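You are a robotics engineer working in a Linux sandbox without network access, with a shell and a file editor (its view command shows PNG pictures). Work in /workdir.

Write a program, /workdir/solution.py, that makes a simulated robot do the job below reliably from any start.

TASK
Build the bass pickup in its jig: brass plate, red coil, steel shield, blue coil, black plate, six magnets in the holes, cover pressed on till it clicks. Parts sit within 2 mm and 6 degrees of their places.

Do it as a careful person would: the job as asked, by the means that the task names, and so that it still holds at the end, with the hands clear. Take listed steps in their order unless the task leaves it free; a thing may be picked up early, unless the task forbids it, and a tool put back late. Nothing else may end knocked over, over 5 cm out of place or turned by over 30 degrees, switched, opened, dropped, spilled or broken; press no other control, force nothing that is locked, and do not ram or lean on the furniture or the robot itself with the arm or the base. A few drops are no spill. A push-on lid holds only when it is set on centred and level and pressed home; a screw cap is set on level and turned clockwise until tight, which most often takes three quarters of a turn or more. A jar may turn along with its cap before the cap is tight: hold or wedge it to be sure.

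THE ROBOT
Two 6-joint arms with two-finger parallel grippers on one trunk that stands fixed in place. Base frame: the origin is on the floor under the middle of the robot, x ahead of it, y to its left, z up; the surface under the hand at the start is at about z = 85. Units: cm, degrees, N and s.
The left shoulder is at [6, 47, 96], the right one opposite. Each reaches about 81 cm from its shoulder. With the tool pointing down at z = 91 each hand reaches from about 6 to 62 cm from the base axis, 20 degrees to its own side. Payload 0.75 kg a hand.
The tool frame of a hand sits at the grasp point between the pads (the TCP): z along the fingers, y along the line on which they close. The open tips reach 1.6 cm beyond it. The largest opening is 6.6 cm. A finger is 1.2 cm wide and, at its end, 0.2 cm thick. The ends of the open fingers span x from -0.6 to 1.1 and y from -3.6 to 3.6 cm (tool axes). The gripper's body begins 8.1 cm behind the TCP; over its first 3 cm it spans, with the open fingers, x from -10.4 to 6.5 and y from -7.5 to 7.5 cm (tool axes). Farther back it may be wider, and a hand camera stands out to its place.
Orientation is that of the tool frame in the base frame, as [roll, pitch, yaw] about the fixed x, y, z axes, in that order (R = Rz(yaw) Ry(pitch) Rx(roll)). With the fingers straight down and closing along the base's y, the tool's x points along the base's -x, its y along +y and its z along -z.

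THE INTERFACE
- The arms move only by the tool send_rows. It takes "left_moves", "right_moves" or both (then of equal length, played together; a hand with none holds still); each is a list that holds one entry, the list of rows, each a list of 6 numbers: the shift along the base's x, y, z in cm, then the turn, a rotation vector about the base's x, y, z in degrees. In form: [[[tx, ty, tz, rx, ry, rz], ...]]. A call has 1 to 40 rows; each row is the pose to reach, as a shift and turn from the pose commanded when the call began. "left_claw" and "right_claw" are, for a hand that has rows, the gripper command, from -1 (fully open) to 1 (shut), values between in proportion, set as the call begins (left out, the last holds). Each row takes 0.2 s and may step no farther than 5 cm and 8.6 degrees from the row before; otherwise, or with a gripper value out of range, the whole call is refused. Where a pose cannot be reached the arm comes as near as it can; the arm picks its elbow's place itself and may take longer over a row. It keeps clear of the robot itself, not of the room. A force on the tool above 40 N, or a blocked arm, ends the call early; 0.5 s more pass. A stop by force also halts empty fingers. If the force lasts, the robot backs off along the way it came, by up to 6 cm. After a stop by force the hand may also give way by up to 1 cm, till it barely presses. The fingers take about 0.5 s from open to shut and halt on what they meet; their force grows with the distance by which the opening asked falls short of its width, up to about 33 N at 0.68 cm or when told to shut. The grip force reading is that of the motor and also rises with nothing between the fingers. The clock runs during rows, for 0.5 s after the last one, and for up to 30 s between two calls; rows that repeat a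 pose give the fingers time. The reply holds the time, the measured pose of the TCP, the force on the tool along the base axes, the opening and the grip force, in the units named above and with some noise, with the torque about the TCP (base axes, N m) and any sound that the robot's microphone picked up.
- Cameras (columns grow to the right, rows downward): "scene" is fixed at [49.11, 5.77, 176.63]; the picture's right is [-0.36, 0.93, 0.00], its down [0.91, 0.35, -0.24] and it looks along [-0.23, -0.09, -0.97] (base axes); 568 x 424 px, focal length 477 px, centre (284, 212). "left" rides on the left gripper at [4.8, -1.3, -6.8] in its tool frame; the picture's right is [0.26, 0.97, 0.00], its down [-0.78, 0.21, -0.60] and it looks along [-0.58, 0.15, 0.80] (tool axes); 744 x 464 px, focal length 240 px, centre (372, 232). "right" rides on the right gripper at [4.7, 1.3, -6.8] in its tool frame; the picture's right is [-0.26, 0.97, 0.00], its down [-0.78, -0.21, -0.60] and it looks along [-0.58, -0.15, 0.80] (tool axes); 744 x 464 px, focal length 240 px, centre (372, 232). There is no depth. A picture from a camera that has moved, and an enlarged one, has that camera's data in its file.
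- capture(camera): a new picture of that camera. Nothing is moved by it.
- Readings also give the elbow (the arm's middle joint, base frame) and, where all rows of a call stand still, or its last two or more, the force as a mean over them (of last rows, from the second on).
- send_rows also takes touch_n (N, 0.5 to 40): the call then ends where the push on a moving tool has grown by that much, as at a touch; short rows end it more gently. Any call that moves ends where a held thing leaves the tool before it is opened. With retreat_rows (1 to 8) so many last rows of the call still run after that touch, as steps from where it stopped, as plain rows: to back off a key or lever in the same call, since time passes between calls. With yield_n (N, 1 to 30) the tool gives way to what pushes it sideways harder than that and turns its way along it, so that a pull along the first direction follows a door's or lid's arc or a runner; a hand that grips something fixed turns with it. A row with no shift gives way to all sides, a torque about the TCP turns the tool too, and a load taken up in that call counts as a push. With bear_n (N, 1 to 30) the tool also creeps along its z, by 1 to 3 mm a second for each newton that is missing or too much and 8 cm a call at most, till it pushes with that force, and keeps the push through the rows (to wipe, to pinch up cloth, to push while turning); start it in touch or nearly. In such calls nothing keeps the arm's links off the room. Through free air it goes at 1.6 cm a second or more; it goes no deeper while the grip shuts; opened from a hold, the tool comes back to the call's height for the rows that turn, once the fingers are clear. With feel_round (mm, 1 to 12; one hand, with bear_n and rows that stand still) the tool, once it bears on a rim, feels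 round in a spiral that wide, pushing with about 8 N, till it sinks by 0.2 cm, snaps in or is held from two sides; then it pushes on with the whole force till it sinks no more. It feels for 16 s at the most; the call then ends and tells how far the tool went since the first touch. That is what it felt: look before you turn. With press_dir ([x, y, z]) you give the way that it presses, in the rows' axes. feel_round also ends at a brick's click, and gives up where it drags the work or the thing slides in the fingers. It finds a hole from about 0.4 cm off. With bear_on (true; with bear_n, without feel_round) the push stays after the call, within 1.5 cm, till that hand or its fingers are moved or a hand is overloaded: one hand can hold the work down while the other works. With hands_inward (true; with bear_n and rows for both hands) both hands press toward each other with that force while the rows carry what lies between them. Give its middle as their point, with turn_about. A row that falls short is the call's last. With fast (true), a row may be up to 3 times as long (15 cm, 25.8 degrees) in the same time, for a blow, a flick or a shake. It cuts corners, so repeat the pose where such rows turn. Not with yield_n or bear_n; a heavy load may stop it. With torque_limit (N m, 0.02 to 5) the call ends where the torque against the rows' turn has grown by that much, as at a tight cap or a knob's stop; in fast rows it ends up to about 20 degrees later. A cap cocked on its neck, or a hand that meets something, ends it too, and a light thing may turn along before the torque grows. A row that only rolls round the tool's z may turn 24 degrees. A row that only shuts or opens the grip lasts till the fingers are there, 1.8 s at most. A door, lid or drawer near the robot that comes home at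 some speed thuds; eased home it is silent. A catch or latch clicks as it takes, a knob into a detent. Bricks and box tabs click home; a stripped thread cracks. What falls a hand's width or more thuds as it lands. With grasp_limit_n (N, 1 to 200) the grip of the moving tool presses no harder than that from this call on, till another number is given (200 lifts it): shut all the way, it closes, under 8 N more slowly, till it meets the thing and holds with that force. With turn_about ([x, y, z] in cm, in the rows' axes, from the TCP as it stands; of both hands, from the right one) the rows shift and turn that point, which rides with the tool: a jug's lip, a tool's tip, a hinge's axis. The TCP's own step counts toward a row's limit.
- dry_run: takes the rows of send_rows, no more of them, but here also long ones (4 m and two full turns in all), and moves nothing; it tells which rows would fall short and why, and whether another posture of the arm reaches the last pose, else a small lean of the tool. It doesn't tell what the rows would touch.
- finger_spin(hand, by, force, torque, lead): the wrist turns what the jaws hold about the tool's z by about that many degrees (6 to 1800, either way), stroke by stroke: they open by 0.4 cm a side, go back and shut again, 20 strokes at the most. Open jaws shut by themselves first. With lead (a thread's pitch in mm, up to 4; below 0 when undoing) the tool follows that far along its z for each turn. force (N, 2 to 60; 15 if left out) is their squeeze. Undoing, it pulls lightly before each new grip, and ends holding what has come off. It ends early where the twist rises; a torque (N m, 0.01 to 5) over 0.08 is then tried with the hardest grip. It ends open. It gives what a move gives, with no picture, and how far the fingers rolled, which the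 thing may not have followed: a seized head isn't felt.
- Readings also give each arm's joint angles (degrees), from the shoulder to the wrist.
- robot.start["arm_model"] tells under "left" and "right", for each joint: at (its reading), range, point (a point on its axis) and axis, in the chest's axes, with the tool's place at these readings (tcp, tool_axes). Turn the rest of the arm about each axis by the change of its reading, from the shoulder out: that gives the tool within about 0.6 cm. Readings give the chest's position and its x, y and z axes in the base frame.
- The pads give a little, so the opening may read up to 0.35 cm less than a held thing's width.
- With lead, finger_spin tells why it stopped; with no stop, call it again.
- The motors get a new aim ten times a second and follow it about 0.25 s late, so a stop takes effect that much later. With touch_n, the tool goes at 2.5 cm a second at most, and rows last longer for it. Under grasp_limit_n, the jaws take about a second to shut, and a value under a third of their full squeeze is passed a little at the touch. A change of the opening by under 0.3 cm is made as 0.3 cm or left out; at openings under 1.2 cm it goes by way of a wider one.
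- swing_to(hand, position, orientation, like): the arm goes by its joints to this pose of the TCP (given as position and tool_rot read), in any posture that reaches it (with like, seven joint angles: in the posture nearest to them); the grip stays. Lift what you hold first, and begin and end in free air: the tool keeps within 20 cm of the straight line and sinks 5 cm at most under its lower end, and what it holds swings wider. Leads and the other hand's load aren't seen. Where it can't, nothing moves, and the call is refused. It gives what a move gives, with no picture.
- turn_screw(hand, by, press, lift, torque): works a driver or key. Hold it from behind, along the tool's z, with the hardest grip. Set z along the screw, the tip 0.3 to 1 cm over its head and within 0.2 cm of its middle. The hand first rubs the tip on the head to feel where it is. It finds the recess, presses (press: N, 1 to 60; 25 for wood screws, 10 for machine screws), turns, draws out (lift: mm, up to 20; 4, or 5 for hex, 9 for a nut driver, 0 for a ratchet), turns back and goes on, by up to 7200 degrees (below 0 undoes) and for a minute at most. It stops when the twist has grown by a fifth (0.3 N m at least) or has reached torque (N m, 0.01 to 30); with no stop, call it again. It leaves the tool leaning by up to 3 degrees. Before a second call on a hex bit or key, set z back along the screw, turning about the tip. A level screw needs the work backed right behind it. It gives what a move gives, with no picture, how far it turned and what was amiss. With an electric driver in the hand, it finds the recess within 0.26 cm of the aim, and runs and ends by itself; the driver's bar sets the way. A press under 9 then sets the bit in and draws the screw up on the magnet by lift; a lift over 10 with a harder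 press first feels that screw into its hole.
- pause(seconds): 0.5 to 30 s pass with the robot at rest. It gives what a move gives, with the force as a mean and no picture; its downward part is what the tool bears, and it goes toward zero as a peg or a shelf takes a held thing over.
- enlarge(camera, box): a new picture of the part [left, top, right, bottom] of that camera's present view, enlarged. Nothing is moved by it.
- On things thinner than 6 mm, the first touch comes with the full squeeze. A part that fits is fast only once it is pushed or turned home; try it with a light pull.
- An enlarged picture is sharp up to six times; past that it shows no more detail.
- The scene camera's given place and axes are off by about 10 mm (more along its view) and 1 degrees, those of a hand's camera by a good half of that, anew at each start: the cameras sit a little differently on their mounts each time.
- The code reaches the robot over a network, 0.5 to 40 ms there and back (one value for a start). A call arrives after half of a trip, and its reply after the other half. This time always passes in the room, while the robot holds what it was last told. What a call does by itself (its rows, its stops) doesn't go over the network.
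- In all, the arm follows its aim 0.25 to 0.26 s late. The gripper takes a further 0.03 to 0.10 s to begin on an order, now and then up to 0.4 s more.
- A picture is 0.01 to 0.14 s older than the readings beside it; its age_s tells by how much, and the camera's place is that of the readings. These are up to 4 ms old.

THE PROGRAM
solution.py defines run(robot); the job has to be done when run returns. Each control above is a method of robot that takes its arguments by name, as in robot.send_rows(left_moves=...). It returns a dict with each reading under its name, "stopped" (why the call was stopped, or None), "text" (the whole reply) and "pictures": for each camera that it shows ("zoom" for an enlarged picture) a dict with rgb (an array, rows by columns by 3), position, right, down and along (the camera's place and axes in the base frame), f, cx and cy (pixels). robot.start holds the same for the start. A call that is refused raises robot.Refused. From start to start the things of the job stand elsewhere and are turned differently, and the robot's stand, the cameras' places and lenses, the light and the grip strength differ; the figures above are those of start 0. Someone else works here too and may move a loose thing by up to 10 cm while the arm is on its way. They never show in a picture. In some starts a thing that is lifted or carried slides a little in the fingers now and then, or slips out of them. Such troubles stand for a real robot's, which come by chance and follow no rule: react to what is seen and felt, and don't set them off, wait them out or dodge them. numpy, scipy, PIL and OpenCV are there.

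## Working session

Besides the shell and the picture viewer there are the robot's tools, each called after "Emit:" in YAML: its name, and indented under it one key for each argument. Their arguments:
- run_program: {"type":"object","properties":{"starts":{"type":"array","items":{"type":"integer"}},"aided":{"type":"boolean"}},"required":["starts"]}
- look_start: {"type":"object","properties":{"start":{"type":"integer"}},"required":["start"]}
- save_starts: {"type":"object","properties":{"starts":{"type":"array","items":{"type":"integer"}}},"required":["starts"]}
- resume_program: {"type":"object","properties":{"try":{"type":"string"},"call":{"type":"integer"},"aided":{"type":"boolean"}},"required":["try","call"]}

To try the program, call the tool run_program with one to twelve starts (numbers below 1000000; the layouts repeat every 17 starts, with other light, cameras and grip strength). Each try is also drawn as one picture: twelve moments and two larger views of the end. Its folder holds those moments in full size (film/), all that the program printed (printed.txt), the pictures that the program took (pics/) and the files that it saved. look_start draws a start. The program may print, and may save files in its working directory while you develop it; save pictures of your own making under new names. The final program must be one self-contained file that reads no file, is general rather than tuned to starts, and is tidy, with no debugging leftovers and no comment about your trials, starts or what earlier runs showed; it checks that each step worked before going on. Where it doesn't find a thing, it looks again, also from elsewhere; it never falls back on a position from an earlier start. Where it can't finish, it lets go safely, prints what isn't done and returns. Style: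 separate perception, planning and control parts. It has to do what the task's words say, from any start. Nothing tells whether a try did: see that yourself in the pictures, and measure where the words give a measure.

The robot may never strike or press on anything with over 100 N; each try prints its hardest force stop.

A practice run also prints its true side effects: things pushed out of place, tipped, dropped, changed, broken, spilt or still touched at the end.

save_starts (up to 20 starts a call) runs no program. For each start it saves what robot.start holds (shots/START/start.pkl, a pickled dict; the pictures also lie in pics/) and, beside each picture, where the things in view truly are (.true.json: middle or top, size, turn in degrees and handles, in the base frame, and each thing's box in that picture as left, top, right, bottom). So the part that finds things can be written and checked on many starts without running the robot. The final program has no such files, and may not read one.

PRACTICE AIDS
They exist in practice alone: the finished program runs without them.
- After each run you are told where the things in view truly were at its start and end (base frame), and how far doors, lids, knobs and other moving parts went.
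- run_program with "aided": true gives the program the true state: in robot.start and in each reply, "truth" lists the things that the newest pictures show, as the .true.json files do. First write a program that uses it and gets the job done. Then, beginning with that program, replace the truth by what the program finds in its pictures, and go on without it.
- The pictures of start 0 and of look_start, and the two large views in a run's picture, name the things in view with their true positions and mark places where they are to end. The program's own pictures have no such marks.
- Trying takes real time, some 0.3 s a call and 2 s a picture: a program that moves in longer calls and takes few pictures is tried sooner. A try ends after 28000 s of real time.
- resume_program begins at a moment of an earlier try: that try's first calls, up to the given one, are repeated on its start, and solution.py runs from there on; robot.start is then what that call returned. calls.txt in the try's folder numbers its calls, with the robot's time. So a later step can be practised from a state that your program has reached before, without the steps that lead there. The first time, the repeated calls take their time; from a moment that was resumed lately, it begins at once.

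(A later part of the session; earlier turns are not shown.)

```bash
cd /workdir && cat src/g_arm.py src/h_hand.py
```

```text
# ======================================================================================
# Control, part 1: one arm with soft, sticking joints and readings that are somewhat off.
# ======================================================================================

JOINTS = [0, 1, 3, 4, 5, 6]
# How far a joint's aim has to lead it before it slides, toward lower and toward higher angles.
PLAY = np.array([[-0.15, -1.45, -0.33, -0.1, -0.13, -0.18], [0.15, 0.9, 0.33, 0.1, 0.13, 0.18]])
# The torques read at the shoulder and the elbow at the two ends of their play.
SLIDING_TORQUE = {1: (4.9, -1.9), 2: (2.3, -1.4)}
FULL_OPENING = 6.6


class Kinematics:
    def __init__(self, model, chest):
        self.zero = np.array(model['at'])[JOINTS]
        self.range = np.array(model['range'])[JOINTS]
        self.points = apply(chest, model['point'])[JOINTS]
        axes = np.array(model['axis'])[JOINTS] @ chest[:3, :3].T
        self.axes = axes / np.linalg.norm(axes, axis=1)[:, None]
        self.home = chest @ pose(model['tcp'], Rotation.from_matrix(np.array(model['tool_axes']).T).as_matrix())
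        self.shoulder = self.points[1]

    def forward(self, joints):
        """The tool's pose, and its shift and turn for one degree of each joint."""
        frame, axes, points = np.eye(4), [], []
        for axis, point, angle in zip(self.axes, self.points, joints - self.zero):
            axes.append(frame[:3, :3] @ axis)
            points.append(apply(frame, point))
            rotation = turn(axis * angle)
            frame = frame @ pose(point - rotation @ point, rotation)
        frame = frame @ self.home
        return frame, np.c_[np.radians(np.cross(axes, frame[:3, 3] - np.array(points))), axes].T

    def solve(self, goal, joints):
        """The joint angles near the given ones that bring the tool to the goal, or None."""
        joints = np.array(joints, float)
        for _ in range(60):
            frame, jacobian = self.forward(joints)
            error = difference(goal, frame)
            if norm(error) < 1e-3:
                return joints if np.all((joints > self.range[:, 0]) & (joints < self.range[:, 1])) else None
            step = np.linalg.solve(jacobian.T @ jacobian + 1e-6 * np.eye(6), jacobian.T @ error)
            joints += step / max(1, np.abs(step).max() / 15)
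        return None


class Calibration:
    """Kalman filter for how the true tool pose differs from the one that is read.

    Its state holds an offset for each joint, a fixed shift, and a shift and turn that hold only nearby.
    """

    NEARBY = np.array([0.12, 0.12, 0.1, 0.5, 0.5, 0.4])

    def __init__(self, kinematics):
        self.kinematics = kinematics
        self.state = np.zeros(15)
        self.covariance = spread(np.r_[1.5, 0.6, 0.8, 3.0, 3.0, 3.0, 2.2, 2.2, 0.6, self.NEARBY])

    def tool(self, joints):
        frame, jacobian = self.kinematics.forward(joints + self.state[:6])
        return moved(frame, self.state[9:] + np.r_[self.state[6:9], 0, 0, 0]), jacobian

    def joints(self, tool, near):
        goal = moved(tool, -self.state[9:] - np.r_[self.state[6:9], 0, 0, 0])
        joints = self.kinematics.solve(goal, near + self.state[:6])
        return None if joints is None else joints - self.state[:6]

    def travelled(self, joint_change):
        keep = np.r_[np.ones(9), np.full(6, np.exp(-norm(joint_change) / 60))]
        self.state *= keep
        self.covariance = self.covariance * np.outer(keep, keep)
        self.covariance[9:, 9:] += spread(self.NEARBY) * (1 - keep[-1] ** 2)

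    def camera(self, joints, mount):
        """The pose expected of a camera on the tool, its covariance, and its change with the state."""
        tool, jacobian = self.tool(joints)
        camera = tool @ mount
        lever = np.eye(6)
        lever[:3, 3:] = np.radians(np.cross(np.eye(3), camera[:3, 3] - tool[:3, 3])).T
        slopes = lever @ np.c_[jacobian, np.eye(6)[:, :3], np.eye(6)]
        return camera, slopes @ self.covariance @ slopes.T + spread(np.repeat([0.01, 0.05], 3)), slopes

    def learn(self, joints, mount, result):
        camera, covariance, slopes = self.camera(joints, mount)
        gain = self.covariance @ slopes.T @ np.linalg.inv(covariance)
        for _ in range(2):
            self.state += gain @ difference(result.camera, camera)
            camera = self.tool(joints)[0] @ mount
        self.covariance -= gain @ (covariance - result.covariance) @ gain.T


class Arm:
    """Moves the true tool, making up for the play of the joints."""

    def __init__(self, robot, side):
        self.robot, self.side = robot, side
        chest = pose(robot.start['chest position'], np.array(robot.start['chest axes']).T)
        self.kinematics = Kinematics(robot.start['arm_model'][side], chest)
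        self.calibration = Calibration(self.kinematics)
        self.read(robot.start)
        self.lead = np.zeros(6)  # where each joint's aim lies within its play
        self.strain = 0.0        # how much of the latest descent failed to come about

    @property
    def aim(self):
        return self.joints + self.lead

    @property
    def tool(self):
        return self.calibration.tool(self.joints)[0]

    @property
    def blocked(self):
        return self.strain > 0.5

    def reading(self, name):
        return self.reply[f'{self.side}_{name}']

    def read(self, reply):
        """Take in a reply, fitting the joint angles to the tool pose, which is read more finely than they are."""
        self.reply = reply
        self.opening = self.reading('opening')
        joints = np.array(self.reading('joint angles'))[JOINTS]
        rotation = Rotation.from_euler('xyz', self.reading('tool_rot'), degrees=True).as_matrix()
        frame, jacobian = self.kinematics.forward(joints)
        weights = np.repeat([8.0, 1.0], 3)
        weighted = weights[:, None] * jacobian
        error = weights * difference(pose(self.reading('position'), rotation), frame)
        self.joints = joints + np.linalg.solve(weighted.T @ weighted + 0.3 * np.eye(6), weighted.T @ error)

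    def feel_lead(self):
        """Where the motors' torques plainly tell of another lead than the one reckoned, believe them."""
        frame, jacobian = self.kinematics.forward(self.joints)
        force = np.array(self.reading('force'))
        moment = self.reading('torque') + np.cross(frame[:3, :3] @ WRIST / 100, force)
        torques = jacobian.T @ np.r_[np.degrees(force) / 100, moment]
        for joint, ends in SLIDING_TORQUE.items():
            felt = np.interp(-torques[joint], -np.array(ends), PLAY[:, joint])
            if abs(felt - self.lead[joint]) > 0.2 + 0.12 * np.ptp(PLAY[:, joint]):
                self.lead[joint] = felt

    def send(self, aims, opening=None, **options):
        """Run through the aims, given as joint angles."""
        before, pushed, origin = self.joints, aims[-1] - self.aim, self.kinematics.forward(self.aim)[0]
        rows = [difference(self.kinematics.forward(aim)[0], origin).tolist() for aim in aims]
        options[f'{self.side}_moves'] = [rows]
        if opening is not None:
            options[f'{self.side}_claw'] = float(np.clip(1 - 2 * opening / FULL_OPENING, -1, 1))
        try:
            self.read(self.robot.send_rows(**options))
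        except self.robot.Refused as refusal:
            raise Trouble(f'a move was refused: {refusal}') from refusal
        slid = self.joints - before
        self.calibration.travelled(slid)
        self.lead = np.clip(self.lead + pushed - slid * ((np.abs(slid) < 0.1) | (slid * pushed < 0)), *PLAY)
        self.feel_lead()
        self.strain = 0.0
        if self.reply['stopped'] and 'bear_n' not in options:
            raise Trouble(f"the {self.side} hand was stopped: {self.reply['stopped']}")

    def nudge(self, steps, **options):
        """Shift and turn the commanded pose by each of the steps, whatever the arm makes of it."""
        commanded = self.kinematics.forward(self.aim)[0]
        self.send([self.solve(moved(commanded, step), self.aim) for step in steps], **options)

    def solve(self, goal, near):
        joints = self.kinematics.solve(goal, near)
        if joints is None:
            raise Trouble(f'the {self.side} hand cannot get there')
        return joints

    def grip(self, opening, rows=3, **options):
        self.send([self.aim] * rows, opening, **options)

    def path(self, goals, pace):
        """Joint angles along straight lines through the goals, drawn in where they are out of reach."""
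        path, start = [self.joints], self.tool
        for goal in goals:
            change = difference(goal, start)
            count = int(np.ceil(max(norm(change[:3]) / pace, norm(change[3:]) / 6.5, 1e-6)))
            for share in np.arange(1, count + 1) / count:
                frame = moved(start, change * share)
                inward = self.kinematics.shoulder - apply(frame, WRIST)
                excess = max(0.0, 1 - FARTHEST / norm(inward))
                joints = self.calibration.joints(moved(frame, excess * inward * [1, 1, 0]), path[-1])
                if joints is None:
                    raise Trouble(f'the {self.side} hand cannot get there')
                path.append(joints)
            start = goal
        return path

    def move(self, *goals, opening=None, pace=3.0):
        """Go through the goals, arriving within a millimetre or two once the arm's sag there is known."""
        path, aims, lead = self.path(goals, pace), [], self.lead
        for here, there in zip(path, path[1:]):
            change = there - here
            wanted = np.where(np.abs(change) > 0.04, np.where(change > 0, PLAY[1], PLAY[0]), lead)
            if abs(wanted[1] - lead[1]) > 0.5:
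                aims.append(here + np.r_[lead[0], wanted[1], lead[2:]])
            lead = wanted
            aims.append(there + lead)
        aims.append(aims[-1])
        for first in range(0, len(aims), 40):
            self.send(aims[first:first + 40], opening)
        self.lead = lead
        self.feel_lead()

    def slide(self, point, goal, pace=0.5):
        """Bring a point of the tool to the goal by shifts alone, which the arm follows more finely than turns."""
        joints, aim, lead, aims = self.joints, self.aim, self.lead, []
        start = apply(self.tool, point)
        count = int(np.ceil(norm(goal - start) / pace + 1e-6))
        for share in np.arange(1, count + 1) / count:
            tool, jacobian = self.calibration.tool(joints)
            response = jacobian[:3] + np.radians(np.cross(jacobian[3:].T, tool[:3, :3] @ point)).T
            wanted = start + share * (goal - start) - apply(tool, point)
            commanded, jacobian = self.kinematics.forward(aim)
            per_shift = np.linalg.inv(jacobian)[:, :3]
            shift = wanted.copy()
            for _ in range(80):
                strained = lead + per_shift @ shift
                shift += 0.4 * (wanted - response @ (strained - np.clip(strained, *PLAY)))
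            after = self.solve(moved(commanded, shift), aim)
            strained = lead + after - aim
            aim, lead = after, np.clip(strained, *PLAY)
            joints = joints + strained - lead
            aims.append(aim)
        strain, drop = self.strain, start[2] - goal[2]
        self.send(aims + [aim])
        sunk = start[2] - apply(self.tool, point)[2]
        if sunk < 0.6 * drop or drop < 0.1:
            self.strain = max(0.0, strain + drop - sunk)


# ======================================================================================
# Control, part 2: a hand that takes things and sets them down, guided by its camera.
# ======================================================================================

CRUISE = BENCH + 7.5  # nothing on the way reaches up to this height


class Hand:
    def __init__(self, robot, side, stock):
        self.arm = Arm(robot, side)
        self.eye = Eye(robot, self.arm)
        self.stock = stock
        self.shoulder = self.arm.kinematics.shoulder

    @property
    def holding(self):
        held = self.eye.held
        return held is not None and abs(self.arm.opening - held.shape.size[1] + 0.1) < 0.35

    @property
    def held_frame(self):
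        return self.arm.tool @ self.eye.held.frame

    def parking(self, out=42):
        return pointing_down([27, np.sign(self.shoulder[1]) * out, BENCH + 21])

    def look(self, *focus):
        if self.eye.held and not self.holding:
            raise Trouble(f'the {self.eye.held.name} slipped out')
        return self.eye.look(self.stock.things, focus)

    def calibrate(self):
        """Go aside, noting on the way how the camera sees the fingers."""
        views = [self.eye.view]
        for outs in ((24, 33, 42), (20, 30, 42)):
            for out in outs:
                self.arm.move(self.parking(out))
                views.append(self.eye.capture())
            if self.eye.find_mount(views):
                return
        raise Trouble(f'the {self.arm.side} camera does not show its fingers')

    def travel(self, goal, opening=None):
        """Go up, across and down; a wide turn leads through the heading away from the shoulder."""
        start = self.arm.tool
        below = self.eye.held.frame[:3, 3] if self.eye.held else TIP
        over = [raised(frame, max(0.0, CRUISE - apply(frame, below)[2])) for frame in (start, goal)]
        change = difference(over[1], over[0])
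        if norm(change[3:]) > 120:
            yaw = outward_yaw(spun(start, 180), self.shoulder, True)
            over.insert(1, moved(over[0], np.r_[change[:3] / 2, 0, 0, -yaw]))
        self.arm.move(*over, goal, opening=opening)

    def rise(self, height):
        self.arm.slide(TIP, apply(self.arm.tool, TIP) + [0, 0, height], pace=0.75)

    def settle(self, local, goal, leeway, depth_leeway, turn_leeway=np.inf, tries=4):
        """Steer a frame that rides on the tool to the goal, by the readings."""
        arm = self.arm
        for _ in range(tries):
            error = difference(goal, arm.tool @ local)
            askew = norm(error[3:] * [0.4, 0.4, 1]) > turn_leeway
            if arm.blocked or norm(error[:2]) < leeway and abs(error[2]) < depth_leeway and not askew:
                return
            target = raised(goal, -error[2]) if 0 < error[2] < depth_leeway else goal
            if askew:
                arm.move(target @ inverse(local), pace=1.0)
            else:
                arm.slide(local[:3, 3], target[:3, 3])

    def sink(self, local, goal, stride=0.4):
        """Lower a frame that rides on the tool to the goal in short steps, unless it is blocked."""
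        arm, point = self.arm, local[:3, 3]
        for _ in range(16):
            error = goal[:3, 3] - apply(arm.tool, point)
            if arm.blocked or error[2] > -0.04:
                return
            arm.slide(point, apply(arm.tool, point) + np.r_[0.5 * error[:2], max(error[2], -stride) - 0.02])

    def confirm(self, thing):
        """Make sure that the thing is where it is thought to be."""
        self.look(thing)
        if thing.support < 0.6:
            self.eye.look_closer(thing, thing.frame, self.stock.things)
        if not thing.shown:
            raise Missing(thing)

    def take(self, thing, grip):
        arm, local = self.arm, inverse(grip.hold)
        thing.frame = spun(thing.frame, grip.take_yaw)
        clear = max(0.4, thing.shape.blocks[0][1][2] - apply(grip.hold, TIP)[2])
        self.travel(raised(thing.frame @ grip.hold, clear + 5.0), opening=FULL_OPENING)
        self.confirm(thing)
        arm.move(raised(thing.frame @ grip.hold, clear + 1.8), opening=thing.shape.size[1] + 1.6)
        self.settle(local, raised(thing.frame, clear + 0.7), 0.25, 0.4, 1.0)
        self.confirm(thing)
        self.settle(local, raised(thing.frame, clear), 0.15, 0.3, tries=2)
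        self.sink(local, raised(thing.frame, 0.3), stride=0.8)
        self.sink(local, thing.frame, stride=0.2)
        if difference(thing.frame, arm.tool @ local)[2] < -0.35:
            raise Trouble(f'the fingers do not get down beside the {thing.name}')
        arm.grip(0, rows=4)
        self.eye.held = Thing(thing.name, inverse(arm.tool) @ thing.frame, GRASPED)
        if not self.holding:
            self.eye.held = None
            raise Trouble(f'the fingers missed the {thing.name}')
        self.stock.remove(thing)
        self.rise(3.0)

    def wiggle(self, seat):
        """Rub the held thing to and fro over its seat, so that it drops in."""
        sways = [(0.55, 0), (-0.55, 0), (0, 0.45), (0, -0.45), (0.3, 0.3), (-0.3, -0.3), (0, 0)]
        self.arm.nudge([seat[:3, :2] @ sway for sway in sways for _ in range(2)])

    def enter(self, seat_of, handling, offset):
        """Line the held thing up and lower it a little way in; gives how high its ends still are."""
        held = self.eye.held
        self.settle(held.frame, raised(seat_of(), handling.entry + 1.0), 0.25, 0.4, 0.35)
        self.settle(held.frame, raised(seat_of(), handling.entry + 0.45), 0.15, 0.25, tries=2)
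        if not self.look() or not held.shown:
            raise Trouble(f'the {held.name} and its place cannot be made out')
        seat = seat_of() @ pose(offset)
        self.settle(held.frame, raised(seat, handling.entry + 0.15), handling.leeway, 0.09, tries=7)
        begun = raised(seat, max(handling.release, handling.entry - 0.6))
        self.sink(held.frame, begun)
        self.look()
        if held.name == 'brass plate' and end_heights(self.held_frame, held.shape, begun).max() > 0.2:
            self.wiggle(seat)
            self.sink(held.frame, begun)
            self.look()
        return end_heights(self.held_frame, held.shape, begun)

    def insert(self, seat_of, handling):
        """Bring the held thing down into its seat, trying a little to the side where it catches."""
        held, offset = self.eye.held, np.zeros(3)
        self.travel(raised(seat_of(), handling.entry + 3.0) @ inverse(held.frame))
        for attempt in range(6):
            self.look()
            heights = self.enter(seat_of, handling, offset)
            if heights.max() < 0.25:
                self.sink(held.frame, raised(seat_of(), handling.release))
                return
            self.rise(1.8)
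            offset = 0.06 * attempt ** 0.3 * turn([0, 0, 100 * (attempt - 1)]) @ [np.sign(heights[1] - heights[0]), 0, 0]
        raise Trouble(f'the {held.name} does not go into its place')

    def release(self):
        """Open the fingers a little; gives the thing, where it was let go."""
        thing = Thing(self.eye.held.name, self.held_frame, RELEASED)
        self.eye.held = None
        self.arm.grip(thing.shape.size[1] + 0.7)
        return thing

    def set_down(self, frame):
        """Lower the held thing onto whatever is at the frame, and let go."""
        held = self.eye.held
        self.travel(raised(frame, 3.0) @ inverse(held.frame))
        self.look()
        self.settle(held.frame, raised(frame, 1.2), 0.05, 0.2, 1.0, tries=7)
        self.sink(held.frame, raised(frame, 0.05))
        return self.release()

    def withdraw(self):
        self.rise(2.5)
        self.arm.move(raised(self.arm.tool, 2.0), opening=FULL_OPENING)

    def press(self, spot, opening, forces):
        """Press down at a tool pose, ever harder; tells whether something was heard to snap home."""
        self.travel(raised(spot, 3.0), opening=opening)
        self.look()
        self.settle(np.eye(4), raised(spot, 0.7), 0.1, 0.25, 1.5)
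        snapped = False
        for force in forces:
            if not snapped:
                self.arm.nudge([np.zeros(3)] * 10, bear_n=force, press_dir=[0, 0, -1])
                snapped = any(sound in self.arm.reply['text'] for sound in ('snap', 'click'))
        self.arm.move(raised(self.arm.tool, 5.0))
        return snapped
```

```bash
cd /workdir && cat src/i_job.py; cat dev/show.py; ls runs; tail -c 600 solution.py
```

```text
# ======================================================================================
# The job.
# ======================================================================================

LAYERS = ('brass plate', 'red coil', 'steel shield', 'blue coil', 'black plate')
ATTEMPTS = 6


class Job:
    def __init__(self, robot):
        self.robot = robot
        self.stock = Stock()
        self.hands = {side: Hand(robot, side, self.stock) for side in ('left', 'right')}
        self.shoulders = {side: hand.shoulder for side, hand in self.hands.items()}
        self.hand = None  # the one that is over the bench
        self.top = None   # what the next part is lined up with

    def use(self, side):
        """Leave the room over the bench to this hand, or to none."""
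        if self.hand not in (None, self.hands.get(side)):
            self.hand.travel(self.hand.parking(), opening=FULL_OPENING)
        self.hand = self.hands.get(side)
        return self.hand

    def survey(self):
        """Find what is missing with the scene camera, then check it all and search on with the hands' cameras."""
        stock = self.stock
        self.use(None)
        scene = View(self.robot.capture(camera='scene')['pictures']['scene'])
        stock.complete(scene, scene.camera, [BENCH + RAIL_TOP])
        if 'jig' in stock.missing:
            raise Trouble('the jig is not to be seen')
        jig, sights, shown, hidden_from = stock.loose['jig'], [(scene, scene.camera)], set(), set()
        for side in self.hands:
            hand = self.use(side)
            for ahead, height in ((0, 17), (4, 12)):
                place = jig.frame[:2, 3] + [ahead, 4 * np.sign(hand.shoulder[1])]
                hand.travel(pointing_down([*place, BENCH + height], 0, 10))
                if not hand.look(jig):
                    raise Trouble('the bench cannot be made out')
                sights.append((hand.eye.view, hand.eye.camera))
                shown |= {thing for thing in stock.loose.values() if thing.shown}
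                hidden_from |= {thing for thing in stock.loose.values() if thing.seen > 150}
            jig.doubt = np.zeros(6)
        for thing in hidden_from - shown:
            stock.remove(thing)
        for view, camera in sights[1:]:
            stock.complete(view, camera, [BENCH + RAIL_TOP, BENCH])
        stock.sort_greys(sights)
        self.top = self.top or jig

    def seat(self, name, along=0.0):
        jig = self.stock.loose['jig'].frame
        yaw = yaw_of(jig) + wrap(yaw_of(self.top.frame) - yaw_of(jig), 180)
        return flat_pose([*self.top.frame[:2, 3], BENCH + JIG_TOP + HANDLING[name].level], yaw) @ pose([along, 0, 0])

    def locate(self, name):
        stock = self.stock
        if not (stock.magnets if name == 'magnet' else name in stock.loose):
            self.survey()
        if name == 'magnet' and stock.magnets:
            return max(stock.magnets, key=lambda magnet: magnet.frame[1, 3])
        if name not in stock.loose:
            raise Trouble(f'the {name} is not to be found')
        return stock.loose[name]

    def inspect(self, thing, seat):
        """Look at a thing that should now lie in its seat; tells whether it does."""
        let_go, thing.frame, thing.doubt = thing.frame, seat, RELEASED
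        self.hand.look(thing)
        if thing.support < 0.7:
            self.hand.eye.look_closer(thing, let_go, self.stock.things)
        error = difference(thing.frame, seat)
        highest = end_heights(thing.frame, thing.shape, seat).max()
        return thing.shown and norm(error[:2]) < 0.2 and highest < (0.6 if thing.name == 'cover' else 0.24)

    def press(self, thing, forces):
        magnet = thing.name == 'magnet'
        grip = plan_grip([thing.frame], [(0, 0, thing.shape.blocks[0][1][2])], self.shoulders, magnet)
        opening = 0.0 if magnet else thing.shape.size[1] - 1.1
        return self.use(grip.side).press(spun(thing.frame, grip.take_yaw) @ grip.hold, opening, forces)

    def transfer(self, thing, along):
        grip = plan_transfer(thing, self.seat(thing.name, along), self.shoulders)
        hand = self.use(grip.side)

        def seat_of():
            return spun(self.seat(thing.name, along), grip.seat_yaw)

        try:
            hand.take(thing, grip)
            hand.insert(seat_of, HANDLING[thing.name])
        except Trouble:
            if hand.holding:
                self.stock.add(hand.set_down(thing.frame))
            hand.eye.held = None
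            hand.withdraw()
            raise
        thing = hand.release()
        self.stock.add(thing)
        seated = self.inspect(thing, seat_of())
        hand.withdraw()
        if not seated and thing.shown and thing.name != 'brass plate':
            self.press(thing, [6])
            seated = self.inspect(thing, seat_of())
        if not seated:
            raise Trouble(f'the {thing.name} did not settle in its place')
        self.stock.remove(thing)
        self.stock.built.append(thing)
        thing.frame = flat_pose([*thing.frame[:2, 3], seat_of()[2, 3]], yaw_of(thing.frame))
        thing.doubt = AT_REST * [1, 1, 0, 0, 0, 1]
        return thing

    def install(self, name, along=0.0):
        for _ in range(ATTEMPTS):
            try:
                return self.transfer(self.locate(name), along)
            except Trouble as trouble:
                print(f'Trying again, as {trouble}.')
                if isinstance(trouble, Missing):
                    self.stock.remove(trouble.thing)
                    if name == 'magnet' and not self.stock.loose['magnet rack'].shown:
                        self.stock.remove(self.stock.loose['magnet rack'])
        raise Trouble(f'the {name} could not be put in its place')

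    def build(self):
        for hand in self.hands.values():
            hand.calibrate()
        self.survey()
        for name in LAYERS:
            self.top = self.install(name)
        for along in sorted(HOLES, key=lambda along: -self.seat('magnet', along)[1, 3]):
            self.install('magnet', along)
        cover = self.install('cover')
        if not any(self.press(cover, [16, 24, 30]) for _ in range(3)):
            raise Trouble('the cover did not click home')


def run(robot):
    job = Job(robot)
    try:
        job.build()
        print('The pickup is built.')
    except Trouble as trouble:
        print(f'Not done: {trouble}.')
    job.use(None)
# usage: show.py rundir n n n ... [crop=x0,y0,x1,y1] [s=scale] [raw]
exec(open('dev/common.py').read());exec(src('a','b','c','d','e'))
def load(d,n):
    L=pickle.load(open(f'{d}/look{int(n):03d}.pkl','rb'));c=L['camera']
    v=View(dict(rgb=cv2.imdecode(L['png'],1),position=c[:3,3],right=c[:3,0],down=c[:3,1],along=c[:3,2],f=L['f'],cx=L['c'][0],cy=L['c'][1]))
    return L,v
if __name__=='__main__' and len(sys.argv)>2:
    d=sys.argv[1];ims=[];opt=dict(a.split('=') for a in sys.argv[2:] if '=' in a);s=int(opt.get('s',1))
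    x0,y0,x1,y1=map(int,opt.get('crop','0,0,744,464').split(','))
    for n in [a for a in sys.argv[2:] if a.isdigit()]:
        L,v=load(d,n);cam=L['tool']@L['mount']
        for h in finger_hulls(L['opening']):v.blank(h,L['mount'])
        W=[Thing(a,f) for a,f in L['post']]
        if 'raw' in sys.argv: im=cv2.resize(v.rgb,None,fx=s,fy=s,interpolation=cv2.INTER_CUBIC)
        else:
            if L['held']:
                h=Thing(L['held'][0],L['tool']@L['postheld']);ih=draw(v,cam,[h],s=s)
                for c in block_corners(h):v.blank(c,cam)
            im=draw(v,cam,W,s=s)
            if L['held']:m=np.any(ih!=draw(v,cam,[],s=s),axis=2);im[m]=ih[m]
        im=np.ascontiguousarray(im[y0*s:y1*s,x0*s:x1*s]);cv2.putText(im,n,(4,16),0,.6,(255,255,0),2);ims.append(im)
    save(ims,'dev/a.png',int(opt.get('cols',2)))
002_start0
003_start0
004_start0
005_start0
006_start1
007_start2
008_start0
009_start3
010_start3
010_start8
011_start17
011_start18
011_start19
011_start20
011_start21
011_start22
011_start23
011_start24
011_start25
011_start26
011_start27
011_start28
012_start0
013_start0
014_start0
015_start0
 r
    setattr(C,name,g)
for n in('take','insert','press','wiggle','set_down'):_wrap(Hand,n)
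_wrap(Job,'survey');_wrap(Hand,'enter',True);_wrap(Job,'inspect',True)
class Proxy:
    def __init__(s,r):s.r=r;s.start=r.start;s.Refused=r.Refused
    def __getattr__(s,n):
        def f(**k):
            o=getattr(s.r,n)(**k);NC[0]+=1
            if n=='capture':
                TRUTH[0]=o.get('truth')
                if NC[0]<3:say(list(o))
            return o
        return f
_run=run
def run(robot):
    try:_run(Proxy(robot))
    finally:pickle.dump(LOG,open('log.pkl','wb'));_print(''.join(SUM))
```

Emit:
run_program:
  starts: [18,27,8,5]
  aided: true

```text
start 18: the program crashed; ended at 49 s after 29 calls; force stops 0; side effects: none; picture: runs/016_start18/film.png
truly, at the start (base frame, cm): brass plate middle [47.8, 1.3, 87.7], turned -2.0 degrees; red coil middle [47.4, -11.5, 86.8], turned -2.0 degrees; steel shield middle [47.1, -17.7, 86.4], turned -2.0 degrees; blue coil middle [48.1, 7.7, 86.8], turned -2.0 degrees; black plate middle [47.6, -5.3, 86.4], turned -2.0 degrees; pole magnet middle [31.3, -19.0, 86.9], turned -80.0 degrees; pole magnet middle [31.9, -23.0, 86.9], turned -80.0 degrees; pole magnet middle [32.6, -26.9, 86.9], turned -80.0 degrees; pole magnet middle [35.0, -18.4, 86.9], turned -80.0 degrees; pole magnet middle [35.7, -22.3, 86.9], turned -80.0 degrees; pole magnet middle [36.3, -26.3, 86.9], turned -80.0 degrees; pickup cover middle [48.3, 14.3, 87.6], turned -2.0 degrees; magnet rack middle [33.8, -22.7, 85.7], turned -80.0 degrees; pickup parts rack middle [47.7, -1.9, 85.6], turned -92.0 degrees; sanding block middle [63.0, -11.0, 86.5], turned -10.0 degrees
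truly, at the end (base frame, cm): brass plate middle [47.8, 1.3, 87.7], turned -2.0 degrees; red coil middle [47.4, -11.5, 86.8], turned -2.0 degrees; steel shield middle [47.1, -17.7, 86.4], turned -2.0 degrees; blue coil middle [48.1, 7.7, 86.8], turned -2.0 degrees; black plate middle [47.6, -5.3, 86.4], turned -2.0 degrees; pole magnet middle [31.3, -19.0, 86.9], turned -80.0 degrees; pole magnet middle [31.9, -23.0, 86.9], turned -80.0 degrees; pole magnet middle [32.6, -26.9, 86.9], turned -80.0 degrees; pole magnet middle [35.0, -18.4, 86.9], turned -80.0 degrees; pole magnet middle [35.7, -22.3, 86.9], turned -80.0 degrees; pole magnet middle [36.3, -26.3, 86.9], turned -80.0 degrees; pickup cover middle [48.3, 14.3, 87.6], turned -2.0 degrees; pickup parts rack middle [47.7, -1.9, 85.6], turned -92.0 degrees; sanding block middle [63.0, -11.0, 86.5], turned -10.0 degrees; magnet rack middle [33.8, -22.7, 85.7], turned -80.0 degrees; maple test block middle [73.0, 11.0, 86.5], turned -90.0 degrees

Traceback (most recent call last):
  File "solution.py", line 1530, in run
    try:_run(Proxy(robot))
        ~~~~^^^^^^^^^^^^^^
  File "solution.py", line 1453, in run
    job.build()
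    ~~~~~~~~~^^
  File "solution.py", line 1442, in build
    self.top = self.install(name)
               ~~~~~~~~~~~~^^^^^^
  File "solution.py", line 1428, in install
    return self.transfer(self.locate(name), along)
           ~~~~~~~~~~~~~^^^^^^^^^^^^^^^^^^^^^^^^^^
  File "solution.py", line 1402, in transfer
    hand.take(thing, grip)
    ~~~~~~~~~^^^^^^^^^^^^^
  File "solution.py", line 1508, in g
    r=f(self,*a,**k)
  File "solution.py", line 1228, in take
    self.settle(local, raised(thing.frame, clear), 0.15, 0.3, tries=2)
    ~~~~~~~~~~~^^^^^^^^^^^^^^^^^^^^^^^^^^^^^^^^^^^^^^^^^^^^^^^^^^^^^^^
  File "solution.py", line 1501, in g
    n=len(LOG);f(self,local,goal,*a,**k);say('  '+name,*a[:1],'n=%d'%(len(LOG)-n),difference(goal,self.arm.tool@local),'B'*self.arm.blocked)
                                                                                                                       ~~~^~~~~~~~~~~~~~~~~
TypeError: can't multiply sequence by non-int of type 'numpy.bool'

start 27: the program crashed; ended at 67 s after 39 calls; force stops 1, the hardest at 40 N; side effects: pu plate is still touched; picture: runs/016_start27/film.png
truly, at the start (base frame, cm): brass plate middle [53.0, -1.3, 87.7], turned -3.0 degrees; red coil middle [52.4, -14.1, 86.8], turned -3.0 degrees; steel shield middle [52.1, -20.3, 86.4], turned -3.0 degrees; blue coil middle [53.3, 5.1, 86.8], turned -3.0 degrees; black plate middle [52.7, -7.9, 86.4], turned -3.0 degrees; pole magnet middle [37.2, -16.0, 86.9], turned -96.0 degrees; pole magnet middle [36.8, -20.0, 86.9], turned -96.0 degrees; pole magnet middle [36.3, -24.0, 86.9], turned -96.0 degrees; pole magnet middle [41.0, -16.5, 86.9], turned -96.0 degrees; pole magnet middle [40.5, -20.4, 86.9], turned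 -96.0 degrees; pole magnet middle [40.1, -24.4, 86.9], turned -96.0 degrees; pickup cover middle [53.6, 11.7, 87.6], turned -3.0 degrees; magnet rack middle [38.7, -20.2, 85.7], turned -96.0 degrees; pickup parts rack middle [52.8, -4.5, 85.6], turned -93.0 degrees; felt buffing block middle [68.0, -18.0, 86.5], turned -78.0 degrees; wax tin lid middle [70.0, -28.0, 87.9], turned -90.0 degrees
truly, at the end (base frame, cm): brass plate middle [53.0, -1.3, 89.0], turned -3.0 degrees; red coil middle [52.4, -14.1, 86.8], turned -3.0 degrees; steel shield middle [52.1, -20.3, 86.4], turned -3.0 degrees; blue coil middle [53.3, 5.1, 86.8], turned -3.0 degrees; black plate middle [52.7, -7.9, 86.4], turned -3.0 degrees; pole magnet middle [37.2, -16.0, 86.9], turned -96.0 degrees; pole magnet middle [36.8, -20.0, 86.9], turned -96.0 degrees; pole magnet middle [36.3, -24.0, 86.9], turned -96.0 degrees; pole magnet middle [41.0, -16.5, 86.9], turned -96.0 degrees; pole magnet middle [40.5, -20.4, 86.9], turned -96.0 degrees; pole magnet middle [40.1, -24.4, 86.9], turned -96.0 degrees; pickup cover middle [53.6, 11.7, 87.6], turned -3.0 degrees; pickup parts rack middle [52.8, -4.5, 85.6], turned -93.0 degrees; sanding block middle [68.0, -6.0, 86.5], turned -10.0 degrees; magnet rack middle [38.7, -20.2, 85.7], turned -96.0 degrees; felt buffing block middle [68.0, -18.0, 86.5], turned -78.0 degrees
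^^^^
  File "solution.py", line 1508, in g
    r=f(self,*a,**k)
  File "solution.py", line 1267, in insert
    self.travel(raised(seat_of(), handling.entry + 3.0) @ inverse(held.frame))
    ~~~~~~~~~~~^^^^^^^^^^^^^^^^^^^^^^^^^^^^^^^^^^^^^^^^^^^^^^^^^^^^^^^^^^^^^^^
  File "solution.py", line 1183, in travel
    self.arm.move(*over, goal, opening=opening)
    ~~~~~~~~~~~~~^^^^^^^^^^^^^^^^^^^^^^^^^^^^^^
  File "solution.py", line 1101, in move
    self.send(aims[first:first + 40], opening)
    ~~~~~~~~~^^^^^^^^^^^^^^^^^^^^^^^^^^^^^^^^^
  File "solution.py", line 1491, in send
    try:_send(self,aims,opening,**o)
        ~~~~~^^^^^^^^^^^^^^^^^^^^^^^
  File "solution.py", line 1056, in send
    raise Trouble(f"the {self.side} hand was stopped: {self.reply['stopped']}")
<run_path>.Trouble: the left hand was stopped: stopped in row 4 (left hand): the force on the tool passed its limit at 40 N (the readings are from after the stop); the commanded pose is now the measured one

During handling of the above exception, another exception occurred:

Traceback (most recent call last):
  File "solution.py", line 1530, in run
    try:_run(Proxy(robot))
        ~~~~^^^^^^^^^^^^^^
  File "solution.py", line 1453, in run
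    job.build()
    ~~~~~~~~~^^
  File "solution.py", line 1442, in build
    self.top = self.install(name)
               ~~~~~~~~~~~~^^^^^^
  File "solution.py", line 1428, in install
    return self.transfer(self.locate(name), along)
           ~~~~~~~~~~~~~^^^^^^^^^^^^^^^^^^^^^^^^^^
  File "solution.py", line 1406, in transfer
    self.stock.add(hand.set_down(thing.frame))
                   ~~~~~~~~~~~~~^^^^^^^^^^^^^
  File "solution.py", line 1508, in g
    r=f(self,*a,**k)
  File "solution.py", line 1290, in set_down
    self.settle(held.frame, raised(frame, 1.2), 0.05, 0.2, 1.0, tries=7)
    ~~~~~~~~~~~^^^^^^^^^^^^^^^^^^^^^^^^^^^^^^^^^^^^^^^^^^^^^^^^^^^^^^^^^
  File "solution.py", line 1501, in g
    n=len(LOG);f(self,local,goal,*a,**k);say('  '+name,*a[:1],'n=%d'%(len(LOG)-n),difference(goal,self.arm.tool@local),'B'*self.arm.blocked)
                                                                                                                       ~~~^~~~~~~~~~~~~~~~~
TypeError: can't multiply sequence by non-int of type 'numpy.bool'

start 8: the program crashed; ended at 73 s after 44 calls; force stops 0; side effects: pu plate is still touched; picture: runs/016_start8/film.png
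truly, at the start (base frame, cm): brass plate middle [47.4, 6.8, 87.7], turned 0.0 degrees; red coil middle [47.3, -6.0, 86.8], turned 0.0 degrees; steel shield middle [47.3, -12.2, 86.4], turned 0.0 degrees; blue coil middle [47.4, 13.2, 86.8], turned 0.0 degrees; black plate middle [47.3, 0.2, 86.4], turned 0.0 degrees; pole magnet middle [32.5, -3.9, 86.9], turned -94.0 degrees; pole magnet middle [32.2, -7.9, 86.9], turned -94.0 degrees; pole magnet middle [31.9, -11.9, 86.9], turned -94.0 degrees; pole magnet middle [36.3, -4.2, 86.9], turned -94.0 degrees; pole magnet middle [36.0, -8.2, 86.9], turned -94.0 degrees; pole magnet middle [35.7, -12.2, 86.9], turned -94.0 degrees; pickup cover middle [47.5, 19.8, 87.6], turned 0.0 degrees; magnet rack middle [34.1, -8.1, 85.7], turned -94.0 degrees; pickup parts rack middle [47.4, 3.6, 85.6], turned -90.0 degrees; sanding block middle [63.0, 4.0, 86.5], turned -10.0 degrees; felt buffing block middle [63.0, -8.0, 86.5], turned -78.0 degrees
truly, at the end (base frame, cm): brass plate middle [34.6, 9.0, 88.4], turned -90.0 degrees; red coil middle [47.3, -6.0, 86.8], turned 0.0 degrees; steel shield middle [47.3, -12.2, 86.4], turned 0.0 degrees; blue coil middle [47.4, 13.2, 86.8], turned 0.0 degrees; black plate middle [47.3, 0.2, 86.4], turned 0.0 degrees; pole magnet middle [32.5, -3.9, 86.9], turned -94.0 degrees; pole magnet middle [32.2, -7.9, 86.9], turned -94.0 degrees; pole magnet middle [31.9, -11.9, 86.9], turned -94.0 degrees; pole magnet middle [36.3, -4.2, 86.9], turned -94.0 degrees; pole magnet middle [36.0, -8.2, 86.9], turned -94.0 degrees; pole magnet middle [35.7, -12.2, 86.9], turned -94.0 degrees; pickup cover middle [47.5, 19.8, 87.6], turned 0.0 degrees; pickup parts rack middle [47.4, 3.6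, 85.6], turned -90.0 degrees; magnet rack middle [34.1, -8.1, 85.7], turned -94.0 degrees; sanding block middle [63.0, 4.0, 86.5], turned -10.0 degrees; felt buffing block middle [63.0, -8.0, 86.5], turned -78.0 degrees
 bra:
Traceback (most recent call last):
  File "solution.py", line 1530, in run
    try:_run(Proxy(robot))
        ~~~~^^^^^^^^^^^^^^
  File "solution.py", line 1453, in run
    job.build()
    ~~~~~~~~~^^
  File "solution.py", line 1442, in build
    self.top = self.install(name)
               ~~~~~~~~~~~~^^^^^^
  File "solution.py", line 1428, in install
    return self.transfer(self.locate(name), along)
           ~~~~~~~~~~~~~^^^^^^^^^^^^^^^^^^^^^^^^^^
  File "solution.py", line 1403, in transfer
    hand.insert(seat_of, HANDLING[thing.name])
    ~~~~~~~~~~~^^^^^^^^^^^^^^^^^^^^^^^^^^^^^^^
  File "solution.py", line 1508, in g
    r=f(self,*a,**k)
  File "solution.py", line 1270, in insert
    heights = self.enter(seat_of, handling, offset)
  File "solution.py", line 1508, in g
    r=f(self,*a,**k)
  File "solution.py", line 1254, in enter
    self.settle(held.frame, raised(seat, handling.entry + 0.15), handling.leeway, 0.09, tries=7)
    ~~~~~~~~~~~^^^^^^^^^^^^^^^^^^^^^^^^^^^^^^^^^^^^^^^^^^^^^^^^^^^^^^^^^^^^^^^^^^^^^^^^^^^^^^^^^
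  File "solution.py", line 1501, in g
    n=len(LOG);f(self,local,goal,*a,**k);say('  '+name,*a[:1],'n=%d'%(len(LOG)-n),difference(goal,self.arm.tool@local),'B'*self.arm.blocked)
                                                                                                                       ~~~^~~~~~~~~~~~~~~~~
TypeError: can't multiply sequence by non-int of type 'numpy.bool'

start 5: the program crashed; ended at 76 s after 45 calls; force stops 0; side effects: pu plate is still touched; picture: runs/016_start5/film.png
truly, at the start (base frame, cm): brass plate middle [42.4, 1.9, 87.7], turned -1.0 degrees; red coil middle [42.2, -10.9, 86.8], turned -1.0 degrees; steel shield middle [42.1, -17.1, 86.4], turned -1.0 degrees; blue coil middle [42.5, 8.3, 86.8], turned -1.0 degrees; black plate middle [42.3, -4.7, 86.4], turned -1.0 degrees; pole magnet middle [28.1, -16.1, 86.9], turned -105.0 degrees; pole magnet middle [27.1, -19.9, 86.9], turned -105.0 degrees; pole magnet middle [26.0, -23.8, 86.9], turned -105.0 degrees; pole magnet middle [31.8, -17.0, 86.9], turned -105.0 degrees; pole magnet middle [30.7, -20.9, 86.9], turned -105.0 degrees; pole magnet middle [29.7, -24.8, 86.9], turned -105.0 degrees; pickup cover middle [42.6, 14.9, 87.6], turned -1.0 degrees; magnet rack middle [28.9, -20.4, 85.7], turned -105.0 degrees; pickup parts rack middle [42.3, -1.3, 85.6], turned -91.0 degrees; wax tin lid middle [60.0, -28.0, 87.9], turned -90.0 degrees; felt buffing block middle [58.0, -18.0, 86.5], turned -78.0 degrees
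truly, at the end (base frame, cm): brass plate middle [29.7, -1.1, 88.4], turned -90.0 degrees; red coil middle [42.2, -10.9, 86.8], turned -1.0 degrees; steel shield middle [42.1, -17.1, 86.4], turned -1.0 degrees; blue coil middle [42.5, 8.3, 86.8], turned -1.0 degrees; black plate middle [42.3, -4.7, 86.4], turned -1.0 degrees; pole magnet middle [28.1, -16.1, 86.9], turned -105.0 degrees; pole magnet middle [27.1, -19.9, 86.9], turned -105.0 degrees; pole magnet middle [26.0, -23.8, 86.9], turned -105.0 degrees; pole magnet middle [31.8, -17.0, 86.9], turned -105.0 degrees; pole magnet middle [30.7, -20.9, 86.9], turned -105.0 degrees; pole magnet middle [29.7, -24.8, 86.9], turned -105.0 degrees; pickup cover middle [42.6, 14.9, 87.6], turned -1.0 degrees; pickup parts rack middle [42.3, -1.3, 85.6], turned -91.0 degrees; magnet rack middle [28.9, -20.4, 85.7], turned -105.0 degrees; sanding block middle [58.0, -6.0, 86.5], turned -10.0 degrees; felt buffing block middle [58.0, -18.0, 86.5], turned -78.0 degrees
 bra:
Traceback (most recent call last):
  File "solution.py", line 1530, in run
    try:_run(Proxy(robot))
        ~~~~^^^^^^^^^^^^^^
  File "solution.py", line 1453, in run
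    job.build()
    ~~~~~~~~~^^
  File "solution.py", line 1442, in build
    self.top = self.install(name)
               ~~~~~~~~~~~~^^^^^^
  File "solution.py", line 1428, in install
    return self.transfer(self.locate(name), along)
           ~~~~~~~~~~~~~^^^^^^^^^^^^^^^^^^^^^^^^^^
  File "solution.py", line 1403, in transfer
    hand.insert(seat_of, HANDLING[thing.name])
    ~~~~~~~~~~~^^^^^^^^^^^^^^^^^^^^^^^^^^^^^^^
  File "solution.py", line 1508, in g
    r=f(self,*a,**k)
  File "solution.py", line 1270, in insert
    heights = self.enter(seat_of, handling, offset)
  File "solution.py", line 1508, in g
    r=f(self,*a,**k)
  File "solution.py", line 1254, in enter
    self.settle(held.frame, raised(seat, handling.entry + 0.15), handling.leeway, 0.09, tries=7)
    ~~~~~~~~~~~^^^^^^^^^^^^^^^^^^^^^^^^^^^^^^^^^^^^^^^^^^^^^^^^^^^^^^^^^^^^^^^^^^^^^^^^^^^^^^^^^
  File "solution.py", line 1501, in g
    n=len(LOG);f(self,local,goal,*a,**k);say('  '+name,*a[:1],'n=%d'%(len(LOG)-n),difference(goal,self.arm.tool@local),'B'*self.arm.blocked)
                                                                                                                       ~~~^~~~~~~~~~~~~~~~~
TypeError: can't multiply sequence by non-int of type 'numpy.bool'
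```

```bash
cd /workdir && sed -i "s/'B'\*self.arm.blocked/'B'*int(self.arm.blocked)/" dev/hooks.py && for s in 18 27 8; do echo "--- $s"; cut -c1-230 runs/016_start$s/trace.txt; done; cat dev/an12.py
```

```text
--- 18
['stopped', 'text', 'taken', 'truth', 'pictures']
== survey c12 t=11
  L1 c15 l ok=1 d=[ 0.53 -2.4   1.03 -2.41  2.09  2.39] jig:489/54 moved [ 0.15  0.45 -0.   -0.    0.    0.05]
  L2 c17 l ok=1 d=[-0.11  0.18 -0.14  0.07  0.09 -0.36] jig:549/74 moved [ 0.02 -0.02  0.   -0.   -0.    0.1 ]
  L3 c20 r ok=1 d=[ 0.76 -2.29  0.57  3.18  0.51  1.21] jig:492/62 moved [ 0. -0. -0.  0.  0. -0.]
  L4 c22 r ok=1 d=[-0.15  0.26 -0.11 -0.23 -0.09  0.05] jig:568/60 moved [ 0. -0.  0.  0.  0. -0.]
== take brass plate right tilt 30 c22 t=39
  L5 c24 r ok=1 d=[ 0.05  0.71 -0.03 -0.58  0.   -0.6 ] bra:725/67 moved [-0.03  0.02  0.    0.   -0.    0.06]
  settle 0.25 n=1 [ 0.09  0.13  0.17 -0.82  0.28  0.41] 
  L6 c27 r ok=1 d=[ 0.01  0.1  -0.21 -0.04 -0.32  0.04] cov:133/25 bra:894/67 moved [-0.02 -0.04  0.    0.   -0.    0.  ]
--- 27
['stopped', 'text', 'taken', 'truth', 'pictures']
== survey c12 t=11
  L1 c15 l ok=1 d=[ 0.88  0.37  0.23 -0.53 -1.69 -1.96] jig:517/93 moved [-0.16  0.05 -0.    0.   -0.   -0.03]
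  L2 c17 l ok=1 d=[-0.03 -0.01 -0.02 -0.   -0.02 -0.19] jig:527/96 moved [ 0.01  0.01  0.   -0.   -0.   -0.02]
  L3 c20 r ok=1 d=[1.01 0.83 0.23 2.36 2.46 0.81] jig:497/92 moved [ 0. -0. -0. -0. -0. -0.]
  L4 c22 r ok=1 d=[-0.02 -0.04 -0.03 -0.05  0.17  0.03] jig:598/94 moved [-0.  0. -0. -0.  0. -0.]
== take brass plate left tilt 34 c23 t=44
  L5 c25 l ok=1 d=[-0.14 -0.07  0.   -0.33 -0.26 -0.47] bra:874/76 moved [ 0.01 -0.   -0.   -0.   -0.   -0.17]
  settle 0.25 n=1 [-0.02  0.07 -0.17  0.68  0.28  0.01] 
  L6 c28 l ok=1 d=[ 0.01 -0.03  0.01 -0.03 -0.05 -0.06] bra:980/75 moved [ 0.    0.01 -0.   -0.   -0.   -0.04]
  settle 0.15 n=1 [-0.02 -0.06 -0.05  0.47  0.2   0.09] 
  sink n=1 [-0.06 -0.08  0.04  0.7   0.37 -0.17] 
  sink n=1 [ 0.04 -0.14  0.23  0.61  0.25 -0.19] 
  shut: opening 3.34 force 32.5
== insert   c33 t=59
  !! c34  stopped in row 4 (left hand): the force on the tool passed its limit at 40 N (the readings are from after the stop); the commanded pose is now the measured one stops so far: 1, the hardest at 40 N|stopped in row 4 (left 
== set_down  c34 t=60
  !! c35  None stops so far: 1, the hardest at 40 N
  L7 c36 l ok=1 d=[-0.    0.02 -0.01 -0.07 -0.   -0.03]  held 908/73 [-0.03  0.08  0.05  0.48  0.15  0.59]
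  !! c37  None stops so far: 1, the hardest at 40 N
  !! c38  None stops so far: 1, the hardest at 40 N
  !! c39  None stops so far: 1, the hardest at 40 N
--- 8
['stopped', 'text', 'taken', 'truth', 'pictures']
== survey c12 t=11
  L1 c15 l ok=1 d=[ 0.04  0.69 -0.15 -1.95  3.31  1.54] jig:488/82 moved [-0.01  0.02 -0.    0.    0.    0.14]
  L2 c17 l ok=1 d=[-0.01  0.03  0.04  0.23  0.15  0.03] jig:564/92 moved [-0.02  0.01 -0.    0.    0.   -0.14]
  L3 c20 r ok=1 d=[ 0.45  0.21  0.09 -0.59 -0.52  2.37] jig:844/95 moved [ 0. -0. -0. -0.  0. -0.]
  L4 c22 r ok=1 d=[-0.03  0.   -0.03  0.01  0.1   0.02] jig:576/94 moved [-0. -0. -0. -0.  0.  0.]
== take brass plate left tilt 10 c23 t=44
  L5 c25 l ok=1 d=[ 0.13  0.13  0.1  -0.04  0.24 -0.11] jig:103/98 bra:700/85 moved [-0.03  0.03  0.   -0.   -0.   -0.21]
  settle 0.25 n=1 [-0.08 -0.01 -0.1   0.1   0.03 -0.36] 
  L6 c28 l ok=1 d=[-0.01 -0.01 -0.03  0.08 -0.07  0.  ] bra:885/71 moved [-0.01 -0.   -0.   -0.   -0.   -0.02]
  settle 0.15 n=1 [-0.04  0.05  0.06  0.05 -0.01 -0.69] 
  sink n=0 [-0.04  0.05 -0.04  0.05 -0.01 -0.69] 
  sink n=1 [ 0.03 -0.02  0.07 -0.06 -0.1  -0.64] 
  shut: opening 3.34 force 29.8
== insert   c32 t=57
  L7 c34 l ok=1 d=[ 0.03 -0.04 -0.03 -0.05 -0.22  0.08] jig:460/86 held 878/63 [-0.02 -0.02  0.02  1.56 -0.3  -0.35]
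  settle 0.25 n=1 [-0.06 -0.06  0.1  -0.18 -0.09 -0.16] 
  settle 0.15 n=1 [-0.04  0.02 -0.02 -0.12  0.02 -0.14] 
  L8 c37 l ok=1 d=[-0.01  0.    0.04  0.03  0.08  0.  ] jig:549/89 held 871/58 [ 0.   -0.01  0.    0.04 -0.06 -0.01]
exec(open('dev/common.py').read());exec(src('a','b','c','f','g'))
np.set_printoptions(precision=2,suppress=True,linewidth=220,sign=' ',floatmode='fixed')
class Rb:pass
rb=Rb();rb.start=pickle.load(open('shots/0/start.pkl','rb'));K={s:Arm(rb,s).kinematics for s in('left','right')}
L=pickle.load(open(sys.argv[1]+'/log.pkl','rb'))
for i,e in enumerate(L):
    if not float(sys.argv[2])<=e['t']<=float(sys.argv[3]):continue
    T,J=K[e['side']].forward(e['q']);f=np.array(e['f']);tau=J.T@np.r_[f*.573,e['m']+np.cross(-T[:3,2]*.2,f)]
    a0,q0,l0=e['before'];k=[0,1,2,4]
    print('%5.1f'%e['t'],'%2d'%len(e['aims']),'da',(e['aims'][-1]-a0)[k],'dq',(e['q']-q0)[k],'lead',e['lead'][k],'tau',tau[k],'dx',(J@(e['q']-q0))[:3])
```

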